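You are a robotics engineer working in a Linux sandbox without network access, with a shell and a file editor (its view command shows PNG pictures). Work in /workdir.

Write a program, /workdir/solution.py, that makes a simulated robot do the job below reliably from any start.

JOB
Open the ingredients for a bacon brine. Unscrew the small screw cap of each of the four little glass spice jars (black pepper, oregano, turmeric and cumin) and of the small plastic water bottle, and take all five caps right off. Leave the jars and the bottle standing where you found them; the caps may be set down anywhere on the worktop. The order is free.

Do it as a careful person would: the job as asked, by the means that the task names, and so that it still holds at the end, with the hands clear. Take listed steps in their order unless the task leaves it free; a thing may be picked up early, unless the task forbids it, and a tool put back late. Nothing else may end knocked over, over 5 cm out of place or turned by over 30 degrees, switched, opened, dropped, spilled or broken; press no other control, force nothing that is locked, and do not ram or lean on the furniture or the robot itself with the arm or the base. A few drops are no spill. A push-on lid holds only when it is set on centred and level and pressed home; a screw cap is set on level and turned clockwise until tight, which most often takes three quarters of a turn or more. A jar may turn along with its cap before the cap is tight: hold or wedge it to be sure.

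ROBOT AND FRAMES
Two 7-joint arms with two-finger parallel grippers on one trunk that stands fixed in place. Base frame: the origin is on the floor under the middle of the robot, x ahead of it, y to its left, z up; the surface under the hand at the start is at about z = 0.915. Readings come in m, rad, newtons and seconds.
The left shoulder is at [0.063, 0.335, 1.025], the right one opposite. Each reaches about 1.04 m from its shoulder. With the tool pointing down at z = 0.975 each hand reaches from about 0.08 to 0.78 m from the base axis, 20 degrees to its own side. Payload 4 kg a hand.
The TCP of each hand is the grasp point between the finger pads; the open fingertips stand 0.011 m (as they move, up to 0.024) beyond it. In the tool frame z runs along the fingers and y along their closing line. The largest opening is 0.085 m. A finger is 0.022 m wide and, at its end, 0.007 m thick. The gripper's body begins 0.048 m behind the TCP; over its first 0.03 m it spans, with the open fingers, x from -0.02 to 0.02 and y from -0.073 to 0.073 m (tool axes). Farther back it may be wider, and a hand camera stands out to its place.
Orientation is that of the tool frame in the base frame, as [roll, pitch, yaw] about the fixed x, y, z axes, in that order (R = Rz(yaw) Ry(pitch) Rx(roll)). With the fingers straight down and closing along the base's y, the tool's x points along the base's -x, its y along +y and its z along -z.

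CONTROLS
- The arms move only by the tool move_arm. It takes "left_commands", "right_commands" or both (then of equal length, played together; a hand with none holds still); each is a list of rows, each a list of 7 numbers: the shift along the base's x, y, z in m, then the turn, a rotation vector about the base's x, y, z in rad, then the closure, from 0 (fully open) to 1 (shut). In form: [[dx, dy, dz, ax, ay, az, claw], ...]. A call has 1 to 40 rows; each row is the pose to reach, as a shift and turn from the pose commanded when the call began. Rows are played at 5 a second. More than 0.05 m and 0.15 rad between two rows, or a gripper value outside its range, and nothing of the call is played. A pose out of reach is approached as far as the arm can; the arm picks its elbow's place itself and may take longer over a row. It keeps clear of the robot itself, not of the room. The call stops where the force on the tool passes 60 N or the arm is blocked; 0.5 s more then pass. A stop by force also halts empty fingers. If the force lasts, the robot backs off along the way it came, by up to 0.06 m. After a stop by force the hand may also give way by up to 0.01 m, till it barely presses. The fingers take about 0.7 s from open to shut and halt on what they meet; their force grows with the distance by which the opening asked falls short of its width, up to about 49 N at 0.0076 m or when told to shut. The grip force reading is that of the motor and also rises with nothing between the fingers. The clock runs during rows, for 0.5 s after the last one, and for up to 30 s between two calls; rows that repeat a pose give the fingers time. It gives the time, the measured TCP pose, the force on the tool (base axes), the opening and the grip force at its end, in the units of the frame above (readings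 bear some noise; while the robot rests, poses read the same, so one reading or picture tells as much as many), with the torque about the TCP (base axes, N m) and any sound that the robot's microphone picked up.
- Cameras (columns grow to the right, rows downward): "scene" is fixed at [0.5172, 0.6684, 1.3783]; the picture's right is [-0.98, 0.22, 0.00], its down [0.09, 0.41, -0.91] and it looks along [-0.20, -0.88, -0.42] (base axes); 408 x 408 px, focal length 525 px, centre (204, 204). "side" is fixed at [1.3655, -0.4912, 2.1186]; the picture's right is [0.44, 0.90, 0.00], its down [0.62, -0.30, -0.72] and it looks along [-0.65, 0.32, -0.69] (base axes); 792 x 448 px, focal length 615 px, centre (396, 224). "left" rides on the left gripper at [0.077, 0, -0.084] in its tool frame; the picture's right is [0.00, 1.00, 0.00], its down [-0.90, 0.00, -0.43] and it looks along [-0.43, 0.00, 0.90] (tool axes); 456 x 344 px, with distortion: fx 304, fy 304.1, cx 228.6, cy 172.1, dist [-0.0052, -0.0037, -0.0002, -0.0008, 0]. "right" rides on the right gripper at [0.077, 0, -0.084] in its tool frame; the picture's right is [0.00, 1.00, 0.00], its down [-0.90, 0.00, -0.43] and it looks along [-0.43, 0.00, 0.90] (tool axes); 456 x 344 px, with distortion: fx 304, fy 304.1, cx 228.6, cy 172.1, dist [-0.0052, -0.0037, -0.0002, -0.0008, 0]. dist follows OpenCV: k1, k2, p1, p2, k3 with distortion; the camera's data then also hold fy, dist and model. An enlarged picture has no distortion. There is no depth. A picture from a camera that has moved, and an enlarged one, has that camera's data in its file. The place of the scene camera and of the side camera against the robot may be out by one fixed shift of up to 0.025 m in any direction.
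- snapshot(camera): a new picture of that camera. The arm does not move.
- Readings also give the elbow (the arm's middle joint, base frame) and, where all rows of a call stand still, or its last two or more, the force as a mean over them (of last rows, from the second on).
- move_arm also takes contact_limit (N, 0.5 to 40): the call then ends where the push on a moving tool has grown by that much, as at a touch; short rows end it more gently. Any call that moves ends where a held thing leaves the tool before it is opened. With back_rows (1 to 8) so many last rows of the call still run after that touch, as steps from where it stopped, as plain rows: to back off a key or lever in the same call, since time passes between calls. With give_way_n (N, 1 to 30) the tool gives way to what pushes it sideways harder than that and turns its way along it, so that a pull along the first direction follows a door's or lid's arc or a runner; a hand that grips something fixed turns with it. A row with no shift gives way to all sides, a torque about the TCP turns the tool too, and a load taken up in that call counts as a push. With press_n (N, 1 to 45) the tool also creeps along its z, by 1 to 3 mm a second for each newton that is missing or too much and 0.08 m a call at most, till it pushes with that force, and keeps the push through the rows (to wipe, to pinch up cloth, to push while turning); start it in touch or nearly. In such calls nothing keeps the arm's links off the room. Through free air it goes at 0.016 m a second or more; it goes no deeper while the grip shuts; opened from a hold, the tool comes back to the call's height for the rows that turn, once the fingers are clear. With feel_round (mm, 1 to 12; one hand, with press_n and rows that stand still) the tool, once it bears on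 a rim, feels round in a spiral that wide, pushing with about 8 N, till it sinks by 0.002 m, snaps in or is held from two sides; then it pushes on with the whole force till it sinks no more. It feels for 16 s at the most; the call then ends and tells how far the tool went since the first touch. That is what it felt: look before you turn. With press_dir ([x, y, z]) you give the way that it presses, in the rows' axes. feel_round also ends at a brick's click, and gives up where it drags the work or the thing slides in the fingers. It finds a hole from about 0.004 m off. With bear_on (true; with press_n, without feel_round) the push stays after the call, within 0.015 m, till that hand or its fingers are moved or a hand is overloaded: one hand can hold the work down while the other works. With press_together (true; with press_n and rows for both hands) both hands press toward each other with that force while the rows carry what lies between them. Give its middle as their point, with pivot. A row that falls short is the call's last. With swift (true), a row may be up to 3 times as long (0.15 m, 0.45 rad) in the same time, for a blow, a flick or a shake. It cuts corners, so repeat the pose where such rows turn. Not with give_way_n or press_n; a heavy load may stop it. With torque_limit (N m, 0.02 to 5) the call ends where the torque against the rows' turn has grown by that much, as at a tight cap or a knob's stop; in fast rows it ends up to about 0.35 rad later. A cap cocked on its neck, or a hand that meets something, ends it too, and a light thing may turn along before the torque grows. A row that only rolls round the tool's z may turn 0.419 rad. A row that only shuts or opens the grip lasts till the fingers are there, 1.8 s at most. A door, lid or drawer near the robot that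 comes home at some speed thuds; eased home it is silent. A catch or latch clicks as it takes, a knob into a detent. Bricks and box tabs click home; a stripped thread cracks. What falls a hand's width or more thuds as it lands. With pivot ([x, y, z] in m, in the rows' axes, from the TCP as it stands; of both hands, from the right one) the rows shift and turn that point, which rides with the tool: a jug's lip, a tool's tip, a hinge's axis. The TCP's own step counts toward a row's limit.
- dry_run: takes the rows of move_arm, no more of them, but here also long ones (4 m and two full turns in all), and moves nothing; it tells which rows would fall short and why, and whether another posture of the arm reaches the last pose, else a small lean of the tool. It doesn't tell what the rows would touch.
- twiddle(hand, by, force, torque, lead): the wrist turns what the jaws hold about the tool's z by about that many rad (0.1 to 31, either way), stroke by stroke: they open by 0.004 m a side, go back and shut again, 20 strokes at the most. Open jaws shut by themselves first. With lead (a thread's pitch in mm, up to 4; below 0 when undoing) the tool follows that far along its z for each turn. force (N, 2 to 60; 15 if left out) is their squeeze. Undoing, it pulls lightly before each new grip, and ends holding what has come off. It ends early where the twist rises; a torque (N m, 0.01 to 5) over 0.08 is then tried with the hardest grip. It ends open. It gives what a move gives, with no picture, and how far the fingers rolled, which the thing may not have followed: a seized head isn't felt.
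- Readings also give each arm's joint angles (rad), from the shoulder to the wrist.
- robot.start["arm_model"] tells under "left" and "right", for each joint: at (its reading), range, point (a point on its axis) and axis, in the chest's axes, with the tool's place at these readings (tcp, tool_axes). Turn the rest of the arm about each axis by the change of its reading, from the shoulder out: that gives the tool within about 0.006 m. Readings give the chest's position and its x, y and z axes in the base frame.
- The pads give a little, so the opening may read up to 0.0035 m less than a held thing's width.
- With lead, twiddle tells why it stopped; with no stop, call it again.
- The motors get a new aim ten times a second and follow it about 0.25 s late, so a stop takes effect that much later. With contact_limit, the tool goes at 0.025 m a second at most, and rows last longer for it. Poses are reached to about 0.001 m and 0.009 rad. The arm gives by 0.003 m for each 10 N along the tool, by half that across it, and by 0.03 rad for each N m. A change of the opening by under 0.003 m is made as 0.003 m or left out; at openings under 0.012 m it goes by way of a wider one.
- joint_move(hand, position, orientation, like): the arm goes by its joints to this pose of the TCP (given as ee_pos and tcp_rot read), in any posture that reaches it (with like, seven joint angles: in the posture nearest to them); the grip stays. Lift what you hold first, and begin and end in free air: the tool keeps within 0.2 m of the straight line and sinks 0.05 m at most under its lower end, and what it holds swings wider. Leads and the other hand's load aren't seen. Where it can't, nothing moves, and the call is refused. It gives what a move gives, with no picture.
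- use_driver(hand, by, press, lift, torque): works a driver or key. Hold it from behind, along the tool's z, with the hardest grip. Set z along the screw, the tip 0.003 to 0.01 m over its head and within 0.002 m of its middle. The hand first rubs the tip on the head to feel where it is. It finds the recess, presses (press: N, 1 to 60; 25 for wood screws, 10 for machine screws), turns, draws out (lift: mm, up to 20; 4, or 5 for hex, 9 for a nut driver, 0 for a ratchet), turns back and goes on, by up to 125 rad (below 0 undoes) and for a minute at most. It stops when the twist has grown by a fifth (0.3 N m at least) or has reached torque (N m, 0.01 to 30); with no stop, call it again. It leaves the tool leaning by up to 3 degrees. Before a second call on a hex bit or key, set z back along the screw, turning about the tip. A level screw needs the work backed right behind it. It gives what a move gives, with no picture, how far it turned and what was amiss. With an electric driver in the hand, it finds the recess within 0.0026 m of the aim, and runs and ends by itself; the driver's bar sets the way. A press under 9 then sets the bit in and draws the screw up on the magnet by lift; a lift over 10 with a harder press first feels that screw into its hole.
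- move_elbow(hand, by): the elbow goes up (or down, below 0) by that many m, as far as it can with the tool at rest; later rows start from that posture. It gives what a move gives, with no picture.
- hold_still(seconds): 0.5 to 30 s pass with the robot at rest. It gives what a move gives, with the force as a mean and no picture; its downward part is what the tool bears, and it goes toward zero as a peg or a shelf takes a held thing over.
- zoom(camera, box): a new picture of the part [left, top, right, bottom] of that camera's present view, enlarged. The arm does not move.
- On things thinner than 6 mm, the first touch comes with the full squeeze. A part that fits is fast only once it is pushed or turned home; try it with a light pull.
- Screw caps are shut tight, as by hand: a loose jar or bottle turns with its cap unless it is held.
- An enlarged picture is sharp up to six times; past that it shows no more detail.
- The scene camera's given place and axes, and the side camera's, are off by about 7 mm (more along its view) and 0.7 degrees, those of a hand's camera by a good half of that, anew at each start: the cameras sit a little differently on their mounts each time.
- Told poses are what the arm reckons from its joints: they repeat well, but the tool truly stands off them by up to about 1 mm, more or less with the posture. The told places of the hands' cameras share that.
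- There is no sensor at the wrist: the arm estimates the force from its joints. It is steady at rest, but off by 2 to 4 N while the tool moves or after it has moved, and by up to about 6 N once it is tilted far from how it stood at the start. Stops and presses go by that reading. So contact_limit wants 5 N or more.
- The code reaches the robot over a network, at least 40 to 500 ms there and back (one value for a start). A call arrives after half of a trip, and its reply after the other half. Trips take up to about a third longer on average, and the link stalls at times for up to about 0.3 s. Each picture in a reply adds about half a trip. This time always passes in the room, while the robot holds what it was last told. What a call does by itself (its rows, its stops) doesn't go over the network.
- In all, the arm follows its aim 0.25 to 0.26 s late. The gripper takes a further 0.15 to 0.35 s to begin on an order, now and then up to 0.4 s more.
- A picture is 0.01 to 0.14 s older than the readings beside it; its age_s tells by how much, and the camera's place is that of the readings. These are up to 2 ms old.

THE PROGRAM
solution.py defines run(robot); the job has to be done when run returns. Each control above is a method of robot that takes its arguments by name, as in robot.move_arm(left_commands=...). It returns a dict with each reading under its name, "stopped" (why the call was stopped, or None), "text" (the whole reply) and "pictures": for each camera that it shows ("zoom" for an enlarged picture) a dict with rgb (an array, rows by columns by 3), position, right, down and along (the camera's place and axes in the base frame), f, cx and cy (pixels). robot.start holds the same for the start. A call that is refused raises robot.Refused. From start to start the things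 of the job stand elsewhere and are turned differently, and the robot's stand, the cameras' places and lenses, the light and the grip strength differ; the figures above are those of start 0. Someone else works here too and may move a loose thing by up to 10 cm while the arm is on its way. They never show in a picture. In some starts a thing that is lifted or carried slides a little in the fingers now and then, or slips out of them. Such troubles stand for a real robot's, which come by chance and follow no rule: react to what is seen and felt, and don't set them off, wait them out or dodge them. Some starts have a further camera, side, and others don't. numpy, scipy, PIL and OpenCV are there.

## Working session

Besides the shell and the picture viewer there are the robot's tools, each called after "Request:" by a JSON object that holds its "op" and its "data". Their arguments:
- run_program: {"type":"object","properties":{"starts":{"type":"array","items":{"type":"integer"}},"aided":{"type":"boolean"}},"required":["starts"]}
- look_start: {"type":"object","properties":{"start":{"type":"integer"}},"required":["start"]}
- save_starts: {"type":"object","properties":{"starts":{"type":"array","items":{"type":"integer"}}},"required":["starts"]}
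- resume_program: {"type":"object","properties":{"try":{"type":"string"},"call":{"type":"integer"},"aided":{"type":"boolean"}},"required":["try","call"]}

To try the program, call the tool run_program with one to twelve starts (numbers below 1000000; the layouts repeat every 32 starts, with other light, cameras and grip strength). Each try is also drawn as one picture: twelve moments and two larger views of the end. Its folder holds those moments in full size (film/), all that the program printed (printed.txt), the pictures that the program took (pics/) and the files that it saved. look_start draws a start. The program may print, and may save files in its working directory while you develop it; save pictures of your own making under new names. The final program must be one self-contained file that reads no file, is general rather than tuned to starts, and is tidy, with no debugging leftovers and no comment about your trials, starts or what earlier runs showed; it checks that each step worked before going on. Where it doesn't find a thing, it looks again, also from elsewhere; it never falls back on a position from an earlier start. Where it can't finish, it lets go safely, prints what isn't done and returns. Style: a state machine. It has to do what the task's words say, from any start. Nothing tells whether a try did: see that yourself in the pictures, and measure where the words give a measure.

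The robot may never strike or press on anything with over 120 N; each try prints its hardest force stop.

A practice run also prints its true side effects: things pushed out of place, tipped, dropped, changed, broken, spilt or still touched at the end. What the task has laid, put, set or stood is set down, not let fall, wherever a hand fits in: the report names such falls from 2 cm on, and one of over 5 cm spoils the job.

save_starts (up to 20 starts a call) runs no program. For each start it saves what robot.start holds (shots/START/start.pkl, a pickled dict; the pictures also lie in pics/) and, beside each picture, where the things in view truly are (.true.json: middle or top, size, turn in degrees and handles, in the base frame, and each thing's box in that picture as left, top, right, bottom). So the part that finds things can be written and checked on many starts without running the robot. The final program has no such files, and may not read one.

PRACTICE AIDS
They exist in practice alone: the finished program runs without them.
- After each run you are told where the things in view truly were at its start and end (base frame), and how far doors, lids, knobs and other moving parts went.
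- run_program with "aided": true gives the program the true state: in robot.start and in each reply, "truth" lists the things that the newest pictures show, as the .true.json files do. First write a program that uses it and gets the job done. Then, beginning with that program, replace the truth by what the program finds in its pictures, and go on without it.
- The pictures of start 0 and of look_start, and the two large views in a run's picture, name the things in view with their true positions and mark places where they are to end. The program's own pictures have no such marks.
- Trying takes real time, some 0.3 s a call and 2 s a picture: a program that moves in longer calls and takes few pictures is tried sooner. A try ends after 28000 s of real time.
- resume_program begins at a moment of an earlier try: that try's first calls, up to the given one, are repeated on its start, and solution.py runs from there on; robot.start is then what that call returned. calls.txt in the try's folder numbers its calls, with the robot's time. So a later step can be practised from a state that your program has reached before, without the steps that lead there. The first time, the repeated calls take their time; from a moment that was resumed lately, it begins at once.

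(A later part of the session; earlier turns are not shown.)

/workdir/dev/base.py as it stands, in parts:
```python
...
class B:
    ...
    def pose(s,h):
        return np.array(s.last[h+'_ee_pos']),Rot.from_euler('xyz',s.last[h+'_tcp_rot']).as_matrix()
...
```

Request:
{"op": "run_program", "data": {"starts": [0], "aided": true}}

```text
start 0: the program ran to its end; ended at 270 s after 106 calls; force stops 0; side effects: water is still touched; picture: runs/005_start0/film.png
truly, at the start (base frame, m): spice jar middle [0.572, 0.018, 0.965], turned 99.0 degrees; spice jar middle [0.553, 0.199, 0.965], turned 115.0 degrees; spice jar middle [0.413, 0.073, 0.965], turned 102.0 degrees; spice jar middle [0.584, -0.138, 0.965], turned 63.0 degrees; water bottle middle [0.359, -0.216, 1.021], turned 74.0 degrees; lid middle [0.359, -0.216, 1.125], turned 74.0 degrees; lid middle [0.413, 0.073, 1.009], turned 102.0 degrees; lid middle [0.553, 0.199, 1.009], turned 115.0 degrees; lid middle [0.584, -0.138, 1.009], turned 63.0 degrees; lid middle [0.572, 0.018, 1.009], turned 99.0 degrees
truly, at the end (base frame, m): spice jar middle [0.572, 0.018, 0.965], turned 99.0 degrees; spice jar middle [0.553, 0.199, 0.965], turned 115.0 degrees; spice jar middle [0.413, 0.074, 0.965], turned 103.0 degrees; spice jar middle [0.584, -0.138, 0.965], turned 63.0 degrees; water bottle middle [0.359, -0.216, 1.022], turned 75.0 degrees; lid middle [0.359, -0.216, 1.128], turned 42.0 degrees; lid middle [0.413, -0.026, 0.924], turned 24.0 degrees; lid middle [0.584, -0.138, 1.009], turned 63.0 degrees; lid middle [0.572, 0.018, 1.009], turned 99.0 degrees
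536, -0.021, 1.593, 2.042] stop None
   EXTRA ['fingers rolled: -1.501', 'strokes: 2']
[('water bottle', [0.359, -0.216, 1.021], 75.0, 0), ('lid', [0.359, -0.216, 1.126], 161.0, 0)]
tw right t 149.5 p [0.36, -0.2174, 1.144] [3.128, -0.019, 2.833] F [-1.0, -0.5, -1.0] M [0.2, -0.15, 0.08] w 0.0464 0.2 q [0.278, 0.019, -0.056, 1.525, -0.021, 1.602, 2.498] stop None
   EXTRA ['fingers rolled: -1.501', 'strokes: 2']
[('water bottle', [0.359, -0.216, 1.021], 75.0, 0), ('lid', [0.359, -0.216, 1.127], -114.0, 0)]
tw right t 173.8 p [0.3594, -0.2173, 1.1459] [-3.133, -0.024, 2.239] F [0.6, -0.4, 0.4] M [0.22, 0.07, 0.02] w 0.0473 0.1 q [0.267, 0.028, -0.072, 1.511, -0.019, 1.62, 1.901] stop None
   EXTRA ['fingers rolled: -1.501', 'strokes: 2']
[('water bottle', [0.359, -0.216, 1.021], 75.0, 0), ('lid', [0.359, -0.216, 1.128], -28.0, 0)]
tw right t 189.6 p [0.3599, -0.2175, 1.1467] [-3.136, -0.028, 2.698] F [-1.2, 0.4, 0.4] M [-0.05, -0.32, 0.11] w 0.0461 0.0 q [0.244, 0.035, -0.099, 1.503, -0.014, 1.628, 2.353] stop None
   EXTRA ['fingers rolled: -1.501', 'strokes: 2']
[('water bottle', [0.359, -0.216, 1.021], 75.0, 0), ('lid', [0.359, -0.216, 1.128], 57.0, 0)]
tw right t 214.1 p [0.3597, -0.2177, 1.1474] [-3.122, -0.014, 2.103] F [-0.5, -1.6, 0.0] M [0.26, -0.12, 0.04] w 0.0473 0.1 q [0.243, 0.033, -0.106, 1.501, -0.007, 1.628, 1.754] stop None
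   EXTRA ['fingers rolled: -1.501', 'strokes: 2']
[('water bottle', [0.359, -0.216, 1.021], 75.0, 0), ('lid', [0.359, -0.216, 1.128], 145.0, 0)]
tw right t 229.6 p [0.3605, -0.218, 1.1479] [-3.137, -0.023, 2.56] F [-1.0, -0.2, 0.3] M [0.16, -0.26, 0.07] w 0.0461 0.0 q [0.215, 0.031, -0.129, 1.501, -0.01, 1.627, 2.217] stop None
   EXTRA ['fingers rolled: -1.501', 'strokes: 2']
[('water bottle', [0.359, -0.216, 1.021], 75.0, 0), ('lid', [0.359, -0.216, 1.128], -132.0, 0)]
tw right t 253.8 p [0.3606, -0.2174, 1.1489] [-3.126, -0.014, 1.967] F [0.2, -0.3, -0.8] M [0.09, -0.07, 0.1] w 0.0473 0.2 q [0.215, 0.031, -0.133, 1.499, -0.009, 1.628, 1.62] stop None
   EXTRA ['fingers rolled: -1.501', 'strokes: 2']
[('water bottle', [0.359, -0.216, 1.022], 75.0, 0), ('lid', [0.36, -0.216, 1.128], -45.0, 0)]
tw right t 269.8 p [0.3605, -0.2173, 1.1492] [-3.136, -0.023, 2.419] F [-0.7, -0.2, 0.6] M [0.19, -0.3, -0.03] w 0.0461 0.0 q [0.195, 0.031, -0.148, 1.499, -0.012, 1.627, 2.073] stop None
   EXTRA ['fingers rolled: -1.501', 'strokes: 2']
[('water bottle', [0.359, -0.216, 1.022], 75.0, 0), ('lid', [0.359, -0.216, 1.128], 42.0, 0)]
```

```bash
cd /workdir; grep -v 'EXTRA \[\]' runs/005_start0/printed.txt | sed 's/ q \[.*\] stop/ stop/' | cut -c1-200 | head -80; cd runs/005_start0/pics; ls | grep png | tr '\n' ' '
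```

```text
want [-0.1106  0.1262  0.      1.7276 -1.0388  1.523  -1.2713]
jm left t 11.7 p [0.4126, 0.1001, 1.1995] [3.13, 1.045, 1.559] F [0.6, 1.2, -4.9] M [-0.9, -0.36, -0.1] w 0.0853 0.1 stop None
grip left t 16.6 p [0.4133, 0.0726, 0.9655] [-3.136, 1.049, 1.577] F [1.5, 0.7, -3.0] M [-0.9, -0.09, -0.1] w 0.0415 47.9 stop None
want [0.7492 0.5332 0.     0.4944 0.     2.1139 0.4725]
jm right t 23.6 p [0.4114, -0.0015, 1.2386] [3.126, -0.021, 1.224] F [-0.5, -0.3, -0.3] M [0.17, -0.27, 0.17] w 0.0853 0.0 stop None
small right t 28.6 p [0.4137, 0.073, 1.0225] [3.127, -0.021, 1.235] F [1.0, 0.4, 0.8] M [0.02, 0.05, -0.08] w 0.0389 48.9 stop None
   EXTRA ["right joints allow a turn about the tool's z of: [4.014, -3.316]"]
small right t 29.4 p [0.4137, 0.073, 1.0225] [3.129, -0.022, 1.25] F [-0.6, 0.3, -0.6] M [0.03, -0.17, -0.19] w 0.0389 48.9 stop None
   EXTRA ["right joints allow a turn about the tool's z of: [4.014, -3.142]"]
small right t 30.1 p [0.4138, 0.073, 1.0225] [3.129, -0.022, 1.276] F [-1.6, -0.3, -0.1] M [0.19, -0.23, -0.19] w 0.0389 49.0 stop None
   EXTRA ["right joints allow a turn about the tool's z of: [4.014, -3.142]"]
small right t 30.9 p [0.4136, 0.0731, 1.0226] [3.129, -0.023, 1.29] F [-0.8, 1.3, 0.3] M [0.01, -0.11, -0.19] w 0.0389 48.7 stop None
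   EXTRA ["right joints allow a turn about the tool's z of: [4.189, -3.142]"]
small right t 31.7 p [0.4136, 0.0731, 1.0226] [3.13, -0.023, 1.312] F [0.0, -0.3, -0.6] M [0.26, -0.05, -0.19] w 0.0389 48.8 stop None
   EXTRA ["right joints allow a turn about the tool's z of: [4.189, -3.142]"]
small right t 32.5 p [0.4135, 0.0731, 1.0226] [3.13, -0.021, 1.331] F [0.5, 0.2, -0.2] M [0.19, 0.0, -0.17] w 0.0389 49.0 stop None
   EXTRA ["right joints allow a turn about the tool's z of: [4.189, -3.142]"]
small right t 33.3 p [0.4135, 0.0731, 1.0226] [3.129, -0.023, 1.351] F [0.8, -0.2, 0.0] M [0.22, -0.01, -0.19] w 0.0389 48.7 stop None
   EXTRA ["right joints allow a turn about the tool's z of: [3.84, -3.142]"]
turn right t 34.9 p [0.4132, 0.0729, 1.0229] [3.128, -0.021, 1.927] F [-1.2, -0.7, 1.9] M [0.13, -0.33, 0.23] w 0.0389 49.0 stop None
   EXTRA ["right joints allow a turn about the tool's z of: [4.712, -2.618]"]
pull right t 36.2 p [0.4131, 0.073, 1.0241] [3.127, -0.021, 1.925] F [-1.3, -0.4, -8.6] M [0.23, -0.37, 0.18] w 0.0389 48.6 stop None
     left t 36.2 p [0.4134, 0.0724, 0.9667] [-3.14, 1.049, 1.576] F [1.9, -0.2, -0.1] M [-0.93, -0.14, -0.28] w 0.0415 47.9 stop None
   EXTRA ["right joints allow a turn about the tool's z of: [4.712, -2.618]"]
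RISE 0.0012000000000000899 -10.5
[('spice jar', [0.413, 0.073, 0.966], 102.0, 0), ('lid', [0.413, 0.073, 1.011], 143.0, 0)]
turn right t 43.0 p [0.4137, 0.0724, 1.0228] [3.131, -0.023, 1.925] F [-0.3, 0.0, -0.2] M [-0.02, -0.34, 0.07] w 0.0389 47.6 stop None
   EXTRA ["right joints allow a turn about the tool's z of: [4.712, -2.618]"]
pull right t 44.4 p [0.4135, 0.0727, 1.0243] [3.131, -0.021, 1.925] F [-0.8, -1.6, -8.5] M [0.07, -0.43, 0.15] w 0.0389 48.1 stop None
     left t 44.4 p [0.4132, 0.0732, 0.9671] [-3.14, 1.051, 1.574] F [-1.3, 0.1, 2.3] M [-0.65, -0.39, 0.05] w 0.0415 48.3 stop None
   EXTRA ["right joints allow a turn about the tool's z of: [4.712, -2.618]"]
RISE 0.0015000000000000568 -8.3
[('spice jar', [0.413, 0.074, 0.966], 102.0, 0), ('lid', [0.413, 0.074, 1.012], -177.0, 0)]
turn right t 51.3 p [0.4137, 0.0725, 1.0236] [3.126, -0.024, 1.925] F [1.5, 0.0, 2.7] M [0.13, -0.3, 0.11] w 0.0391 48.1 stop None
   EXTRA ["right joints allow a turn about the tool's z of: [4.887, -2.094]"]
pull right t 52.6 p [0.4136, 0.0726, 1.0251] [3.128, -0.023, 1.923] F [0.7, -1.7, -7.5] M [0.1, -0.21, 0.09] w 0.0391 48.0 stop None
     left t 52.6 p [0.4133, 0.0734, 0.9667] [3.142, 1.053, 1.574] F [0.3, 2.4, 2.1] M [-0.74, -0.33, -0.2] w 0.0415 47.9 stop None
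   EXTRA ["right joints allow a turn about the tool's z of: [4.887, -2.094]"]
RISE 0.0014999999999998348 -10.2
[('spice jar', [0.413, 0.074, 0.966], 102.0, 0), ('lid', [0.413, 0.074, 1.012], -137.0, 0)]
turn right t 59.6 p [0.414, 0.0724, 1.0238] [3.125, -0.026, 1.925] F [0.2, -0.6, 0.5] M [0.1, -0.15, 0.1] w 0.0383 47.9 stop None
   EXTRA ["right joints allow a turn about the tool's z of: [4.887, -1.92]"]
pull right t 61.0 p [0.4133, 0.0723, 1.0251] [3.126, -0.024, 1.923] F [0.2, -2.1, -7.6] M [0.27, -0.18, 0.12] w 0.0383 47.6 stop None
     left t 61.0 p [0.4132, 0.0728, 0.9666] [-3.14, 1.051, 1.574] F [0.2, 1.9, 2.1] M [-0.71, -0.41, -0.16] w 0.0415 47.6 stop None
   EXTRA ["right joints allow a turn about the tool's z of: [4.887, -1.92]"]
RISE 0.0012999999999998568 -8.1
[('spice jar', [0.413, 0.073, 0.966], 103.0, 0), ('lid', [0.413, 0.073, 1.013], -97.0, 0)]
turn right t 67.6 p [0.4135, 0.0726, 1.0245] [3.128, -0.023, 1.93] F [0.3, 0.2, 1.9] M [0.05, -0.19, 0.01] w 0.0391 49.2 stop None
   EXTRA ["right joints allow a turn about the tool's z of: [4.887, -1.745]"]
pull right t 69.0 p [0.4134, 0.0726, 1.0256] [3.128, -0.021, 1.927] F [0.0, 0.0, -7.9] M [0.0, -0.21, 0.0] w 0.0391 48.8 stop None
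     left t 69.0 p [0.4136, 0.0731, 0.9666] [-3.14, 1.051, 1.576] F [0.5, 1.4, 2.6] M [-0.66, -0.34, -0.15] w 0.0415 47.3 stop None
   EXTRA ["right joints allow a turn about the tool's z of: [4.887, -1.745]"]
RISE 0.001100000000000101 -9.8
[('spice jar', [0.413, 0.073, 0.966], 103.0, 0), ('lid', [0.413, 0.073, 1.013], -57.0, 0)]
turn right t 76.0 p [0.4138, 0.0727, 1.0248] [3.124, -0.023, 1.923] F [0.2, -0.1, -0.9] M [0.02, -0.28, -0.05] w 0.0389 48.0 stop None
   EXTRA ["right joints allow a turn about the tool's z of: [4.887, -1.745]"]
pull right t 77.4 p [0.4138, 0.0726, 1.0259] [3.128, -0.021, 1.923] F [-0.1, 0.2, -8.9] M [-0.11, -0.19, -0.03] w 0.0389 48.1 stop None
     left t 77.4 p [0.4133, 0.0729, 0.9669] [-3.138, 1.051, 1.576] F [-0.8, 1.0, 2.7] M [-0.64, -0.33, 0.08] w 0.0415 48.2 stop None
   EXTRA ["right joints allow a turn about the tool's z of: [4.887, -1.745]"]
RISE 0.001100000000000101 -8.0
[('spice jar', [0.413, 0.073, 0.966], 103.0, 0), ('lid', [0.413, 0.074, 1.013], -17.0, 0)]
turn right t 84.3 p [0.4132, 0.0723, 1.0249] [3.131, -0.023, 1.929] F [-0.9, -0.1, -0.3] M [0.16, -0.26, 0.06] w 0.0391 48.3 stop None
   EXTRA ["right joints allow a turn about the tool's z of: [4.887, -1.745]"]
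pull right t 85.7 p [0.4133, 0.0726, 1.0296] [3.129, -0.023, 1.927] F [-0.3, -1.4, -0.2] M [0.32, -0.14, 0.0] w 0.0391 47.8 stop None
     left t 85.7 p [0.4132, 0.0732, 0.9655] [-3.136, 1.049, 1.578] F [0.2, 1.1, -0.6] M [-0.72, -0.28, -0.04] w 0.0415 47.7 stop None
   EXTRA ["right joints allow a turn about the tool's z of: [4.887, -1.745]"]
RISE 0.0047000000000001485 0.09999999999999998
[('spice jar', [0.413, 0.074, 0.965], 103.0, 0), ('lid', [0.413, 0.074, 1.017], 23.0, 0)]
up right t 87.2 p [0.4134, 0.0724, 1.0702] [3.13, -0.023, 1.925] F [-0.9, -0.3, -0.2] M [0.07, -0.14, 0.01] w 0.0391 48.1 stop None
low right t 90.0 p [0.414, -0.0276, 0.9501] [3.129, -0.023, 1.925] F [-0.4, -0.2, 0.2] M [0.07, -0.17, 0.21] w 0.0391 48.8 stop None
touch right t 91.9 p [0.4135, -0.0271, 0.9382] [3.131, -0.023, 1.927] F [-0.4, -1.7, 1.1] M [0.3, -0.2, 0.17] w 0.0391 48.2 stop stopped in row 6 (right hand): the force on the tool changed by as much
   EXTRA ["right joints allow a turn about the tool's z of: [5.236, -2.793]", "stopped in row 6 (right hand): the force on the tool changed by as much as was asked; the commanded pose now lies on the 
grip left t 109.7 p [0.3593, -0.2107, 1.0003] [-3.137, 1.049, 1.578] F [1.9, 2.6, -3.8] M [-0.73, -0.13, -0.34] w 0.0653 0.0 stop None
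grip left t 111.0 p [0.3589, -0.2108, 1.0005] [-3.134, 1.049, 1.578] F [-0.3, 2.2, -2.6] M [-0.61, -0.31, -0.21] w 0.0615 2.0 stop None
grip left t 112.1 p [0.3589, -0.2108, 1.0005] [-3.134, 1.049, 1.578] F [0.4, 2.3, -2.9] M [-0.62, -0.31, -0.19] w 0.0615 17.9 stop None
grip left t 113.3 p [0.3589, -0.2108, 1.0005] [-3.134, 1.049, 1.578] F [0.4, 2.2, -2.9] M [-0.62, -0.32, -0.16] w 0.0615 38.5 stop None
grip left t 114.6 p [0.3589, -0.2108, 1.0005] [-3.134, 1.049, 1.578] F [0.5, 2.5, -2.8] M [-0.6, -0.27, -0.2] w 0.0615 48.5 stop None
hover right t 116.7 p [0.3588, -0.2156, 1.1991] [3.131, -0.021, 1.927] F [-1.0, -1.4, -0.4] M [0.39, -0.19, 0.13] w 0.0508 0.1 stop None
tw right t 134.1 p [0.3593, -0.2174, 1.1428] [3.133, -0.019, 2.377] F [0.9, -0.2, -1.4] M [0.1, 0.13, 0.12] w 0.0473 0.1 stop None
   EXTRA ['fingers rolled: -1.501', 'strokes: 2']
000_left.png 000_right.png 000_scene.png 000_side.png 022_right.png 030_right.png 039_right.png 047_right.png 056_right.png 064_right.png 073_right.png 075_right.png 077_right.png 083_right.png 085_right.png 095_left.png 102_left.png 104_right.png 107_right.png 110_right.png 113_right.png 116_right.png 119_right.png 122_right.png 125_right.png 128_right.png 131_right.png 132_side.png 
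```

View /workdir/runs/005_start0/film.png

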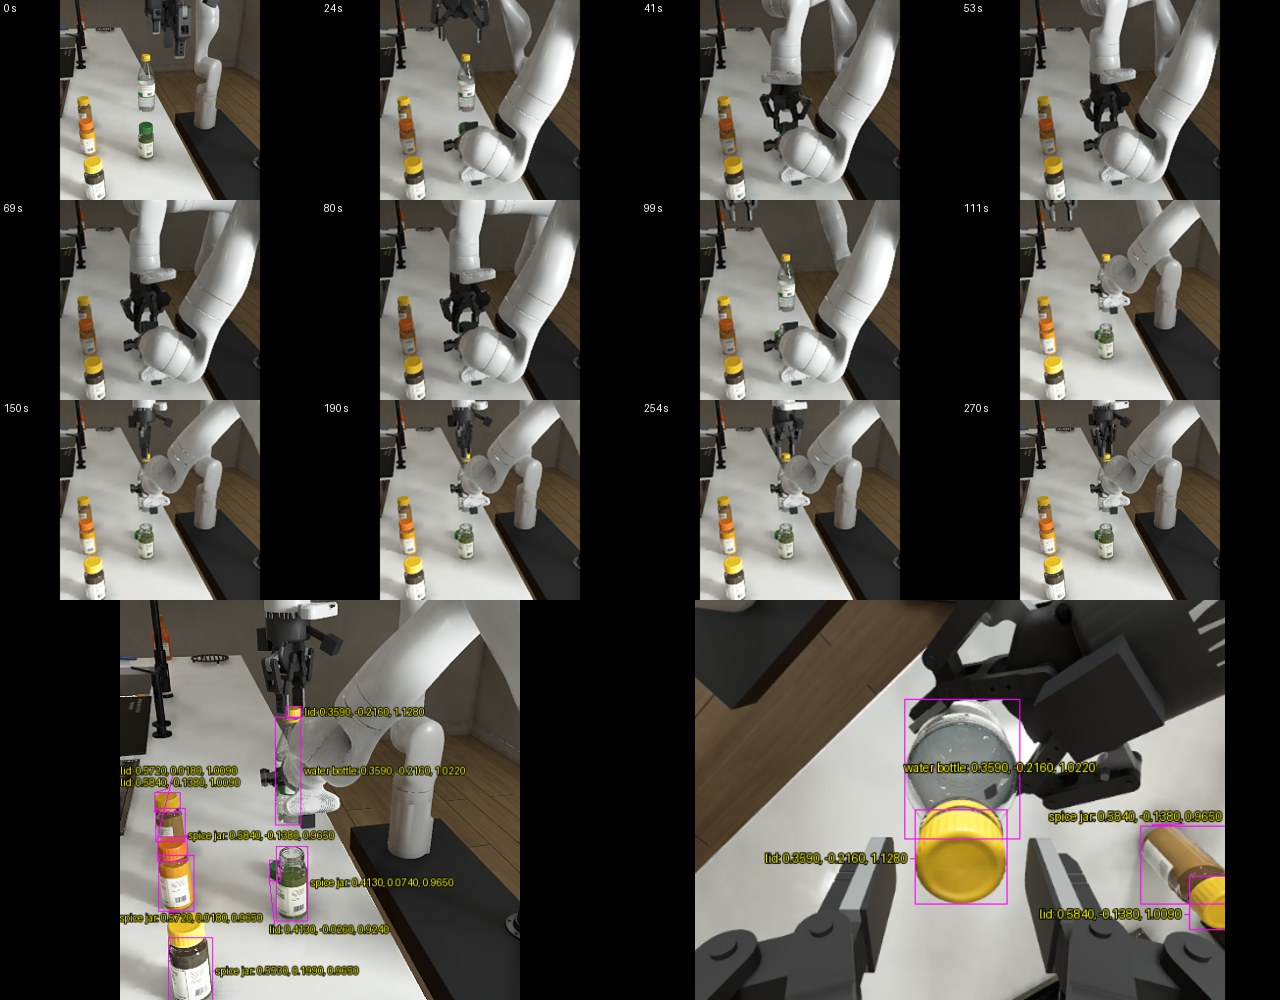

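```bash
cd /workdir; mkdir -p src; cat > src/p0_head.py <<'E'
"""Unscrews the caps of four spice jars and a water bottle and sets them down on the worktop.

One hand holds each container from the side while the other turns its cap from above. The hand
cameras find the caps and the free worktop, and a model of both arms picks grips that clear
everything else. The job runs as a state machine (class Job).
"""
from dataclasses import dataclass, field
from functools import lru_cache

import cv2
import numpy as np
from scipy import ndimage
from scipy.optimize import least_squares
from scipy.spatial import cKDTree
from scipy.spatial.transform import Rotation

HANDS = ("left", "right")
OTHER = {"left": "right", "right": "left"}
SIDE = {"left": 1.0, "right": -1.0}
UP = np.array([0.0, 0.0, 1.0])
TABLE_Z = 0.915
FULL_OPEN = 0.0853

E
cat > src/p1_kin.py <<'E'

# ---------------------------------------------------------------- poses and kinematics

def unit(vector):
    return np.asarray(vector, float) / np.linalg.norm(vector)


def heading(angle):
    return np.array([np.cos(angle), np.sin(angle), 0.0])


def turn(rotation_vector):
    return Rotation.from_rotvec(rotation_vector).as_matrix()


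def frame(z, x):
    """Axes with the given z, and x as near to the given one as it can be."""
    z = unit(z)
    x = unit(x - z * np.dot(x, z))
    return np.column_stack([x, np.cross(z, x), z])


def facing_down(roll):
    """Tool axes with the fingers straight down and the camera toward the heading roll."""
    return frame(-UP, heading(roll))


def blend(start, end, count):
    """Poses in equal steps after start, up to end."""
    twist = Rotation.from_matrix(end[1] @ start[1].T).as_rotvec()
    return [(start[0] + (end[0] - start[0]) * share, turn(twist * share) @ start[1])
            for share in np.arange(1, count + 1) / count]


class Arm:
    """Forward and inverse kinematics of one arm, for many postures at a time."""

    def __init__(self, start, hand):
        model = start["arm_model"][hand]
        chest, chest_axes = np.array(start["chest position"]), np.array(start["chest axes"])
        self.limit = np.array(model["range"])
        self.points = np.array(model["point"]) @ chest_axes + chest
        self.axes = np.array([unit(axis) for axis in np.array(model["axis"]) @ chest_axes])
        self.tcp = np.array(model["tcp"]) @ chest_axes + chest
        self.tool = (np.array(model["tool_axes"]) @ chest_axes).T
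        self.tcp, self.tool, self.points, self.axes = (
            part[0] for part in self.forward(-np.array(model["at"])))
        self.upper = np.linalg.norm(self.points[3] - self.points[1])
        self.lower = np.linalg.norm(self.points[5] - self.points[3])
        self.wrist = (self.points[5] - self.tcp) @ self.tool

    def forward(self, joints):
        """TCP, tool axes, joint places and joint axes."""
        joints = np.atleast_2d(joints)
        spin, shift = np.tile(np.eye(3), (len(joints), 1, 1)), np.zeros((len(joints), 3))
        places, axes = [], []
        for point, axis, angle in zip(self.points, self.axes, joints.T):
            places.append(spin @ point + shift)
            axes.append(spin @ axis)
            spin = spin @ turn(np.outer(angle, axis))
            shift = places[-1] - spin @ point
        return spin @ self.tcp + shift, spin @ self.tool, np.stack(places, 1), np.stack(axes, 1)

    def inverse(self, poses):
        """Elbow-up joints (pose, wrist branch, joint) and their room to the limits, in rad."""
        tools = np.array([pose[1] for pose in poses])
        wrists = np.array([pose[0] for pose in poses]) + tools @ self.wrist
        reach = wrists - self.points[1]
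        cosine = ((reach ** 2).sum(1) - self.upper ** 2 - self.lower ** 2) / (2 * self.upper * self.lower)
        joints = np.zeros((len(poses), 7))
        joints[:, 0] = np.arctan2(reach[:, 1], reach[:, 0]) * self.axes[0, 2]
        joints[:, 3] = bend = np.arccos(np.clip(cosine, -0.95, 0.99))
        joints[:, 1] = (np.arctan2(np.hypot(reach[:, 0], reach[:, 1]), reach[:, 2])
                        - np.arctan2(self.lower * np.sin(bend), self.upper + self.lower * np.cos(bend)))
        moving = [0, 1, 3]
        for _ in range(4):
            _, _, places, axes = self.forward(joints)
            slope = np.cross(axes[:, moving], places[:, 5:6] - places[:, moving])
            step = np.linalg.solve(slope @ slope.transpose(0, 2, 1) + 1e-5 * np.eye(3),
                                   slope @ (wrists - places[:, 5])[..., None])
            joints[:, moving] += np.clip(step[..., 0], -0.3, 0.3)
        _, straight, places, _ = self.forward(joints)
        basis = frame(self.axes[4], np.cross(self.axes[5], self.axes[4]))
        rest = basis.T @ self.tool @ straight.transpose(0, 2, 1) @ tools @ self.tool.T @ basis
        joints[:, 4] = np.arctan2(rest[:, 1, 2], rest[:, 0, 2])
        joints[:, 5] = np.arccos(np.clip(rest[:, 2, 2], -1, 1))
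        joints[:, 6] = np.arctan2(rest[:, 2, 1], -rest[:, 2, 0]) * np.sign(self.axes[4] @ self.axes[6])
        flipped = joints * [1, 1, 1, 1, 1, -1, 1] + [0, 0, 0, 0, np.pi, 0, np.pi]
        joints = (np.stack([joints, flipped], 1) + np.pi) % (2 * np.pi) - np.pi
        spare = np.array([0.3, 0.1, 0.3, 0.05, 0.25, 0.0, 0.3])
        room = (np.minimum(joints - self.limit[:, 0], self.limit[:, 1] - joints) - spare).min(2)
        room = np.minimum(room, np.minimum(joints[..., 3] - 0.25, np.abs(joints[..., 5]) - 0.15))
        room[np.linalg.norm(wrists - places[:, 5], axis=1) > 0.002] = -1.0
        return joints, room

E
cat > dev/t2.py <<'E'
import pickle,time
exec(open('src/p0_head.py').read());exec(open('src/p1_kin.py').read())
np.set_printoptions(precision=3,suppress=True,linewidth=160)
d=pickle.load(open('shots/0/start.pkl','rb'))
CAM=np.array([0.077,0,-0.084]); CAX=np.array([[0,1,0],[-.903,0,-.43],[-.43,0,.903]])
def view(eye,target,down):
    al=unit(np.array(target)-eye); dn=unit(down-al*np.dot(al,down)); C=np.array([np.cross(dn,al),dn,al])
    R=C.T@CAX
    return np.array(eye)-R@CAM,Rotation.from_matrix(R).as_matrix()
for h in HANDS:
    A=Arm(d,h);s=SIDE[h]
    print(A.points,A.axes,A.wrist,A.upper,A.lower)
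    print(A.forward(d[h+'_joint angles'])[0],d[h+'_ee_pos'])
    for eye,t,dn in (([0.25,.28*s,1.42],[0.50,.26*s,.95],[1,0,0]),([0.33,.1*s,1.42],[0.52,.25*s,.95],[0,s,0]),([0.42,.3*s,1.42],[0.5,.12*s,.95],[0,-s,0]),([0.45,.3*s,1.5],[0.52,.27*s,.95],[-1,0,0]),([0.55,.15*s,1.45],[0.5,.1*s,.95],[-1,0,0])):
        P=view(np.array(eye),t,np.array(dn,float));q,r=A.inverse([P]);p,R,_,_=A.forward(q[0])
        print(h,P[0],q[0,0],r,np.abs(p-P[0]).max(),np.abs(R-P[1]).max())
t=time.time();A.inverse([P]*1000);print(time.time()-t)
E
python3 dev/t2.py
```

```text
[[0.06  0.33  0.896]
 [0.06  0.335 1.025]
 [0.06  0.342 1.235]
 [0.06  0.335 1.445]
 [0.06  0.329 1.654]
 [0.06  0.329 1.76 ]
 [0.06  0.329 1.927]] [[ 0.  0. -1.]
 [ 0.  1.  0.]
 [-0.  0.  1.]
 [ 0.  1.  0.]
 [-0.  0.  1.]
 [ 0.  1. -0.]
 [-0.  0.  1.]] [ 0.   -0.   -0.31] 0.42079703414316144 0.31443947363957353
[[0.357 0.12  1.239]] [0.3566, 0.12, 1.2391]
left [0.331 0.277 1.34 ] [ 0.152  0.048  0.     0.819 -0.044  2.224  2.961] [[-0.206 -0.293]] 0.0004627507221946492 0.00021229529232800332
left [0.366 0.163 1.332] [ 0.552 -0.091  0.     1.084  0.062  1.739  1.073] [[ 0.303 -0.275]] 0.0004239147905143459 0.00022990599428662772
left [0.435 0.23  1.331] [ 0.367  0.257  0.     0.61   0.164  2.141 -1.847] [[-0.099 -0.173]] 0.0005987990631514395 0.00022761602748827547
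left [0.431 0.294 1.388] [ 0.101 -0.083  0.     0.948  0.009  1.704 -0.113] [[ 0.338 -0.328]] 0.0006738584864405261 0.0002497751987024302
left [0.506 0.14  1.345] [ 0.439  0.365  0.     0.441  0.064  1.98  -0.42 ] [[ 0.062 -0.273]] 0.000627647371188339 0.00021271656663544858
[[ 0.06  -0.33   0.896]
 [ 0.06  -0.335  1.025]
 [ 0.06  -0.342  1.235]
 [ 0.06  -0.335  1.445]
 [ 0.06  -0.329  1.654]
 [ 0.06  -0.329  1.76 ]
 [ 0.06  -0.329  1.927]] [[ 0.  0.  1.]
 [ 0.  1.  0.]
 [-0. -0. -1.]
 [ 0.  1.  0.]
 [-0.  0. -1.]
 [ 0.  1.  0.]
 [-0.  0. -1.]] [ 0.     0.    -0.309] 0.42078546425894314 0.31443045494838634
[[ 0.351 -0.138  1.239]] [0.3502, -0.1381, 1.239]
right [ 0.331 -0.277  1.34 ] [ 0.151  0.048  0.     0.818 -0.045  2.225  2.962] [[-0.208 -0.293]] 0.0003996708956064965 0.00023117973081274168
right [ 0.366 -0.163  1.332] [ 0.551 -0.092  0.     1.085  0.061  1.739  1.074] [[ 0.303 -0.276]] 0.00037338695998034854 0.00018132716129728998
right [ 0.435 -0.23   1.331] [ 0.367  0.257  0.     0.609  0.165  2.141 -1.846] [[-0.099 -0.173]] 0.0005656290380484374 0.00015339608427372697
right [ 0.431 -0.294  1.388] [ 0.101 -0.083  0.     0.948  0.009  1.704 -0.113] [[ 0.338 -0.328]] 0.0006325678717408745 0.00019628949065531032
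right [ 0.506 -0.14   1.345] [ 0.439  0.366  0.     0.441  0.064  1.98  -0.42 ] [[ 0.062 -0.273]] 0.0005985950212171465 0.0002084291019940343
0.04742431640625
```

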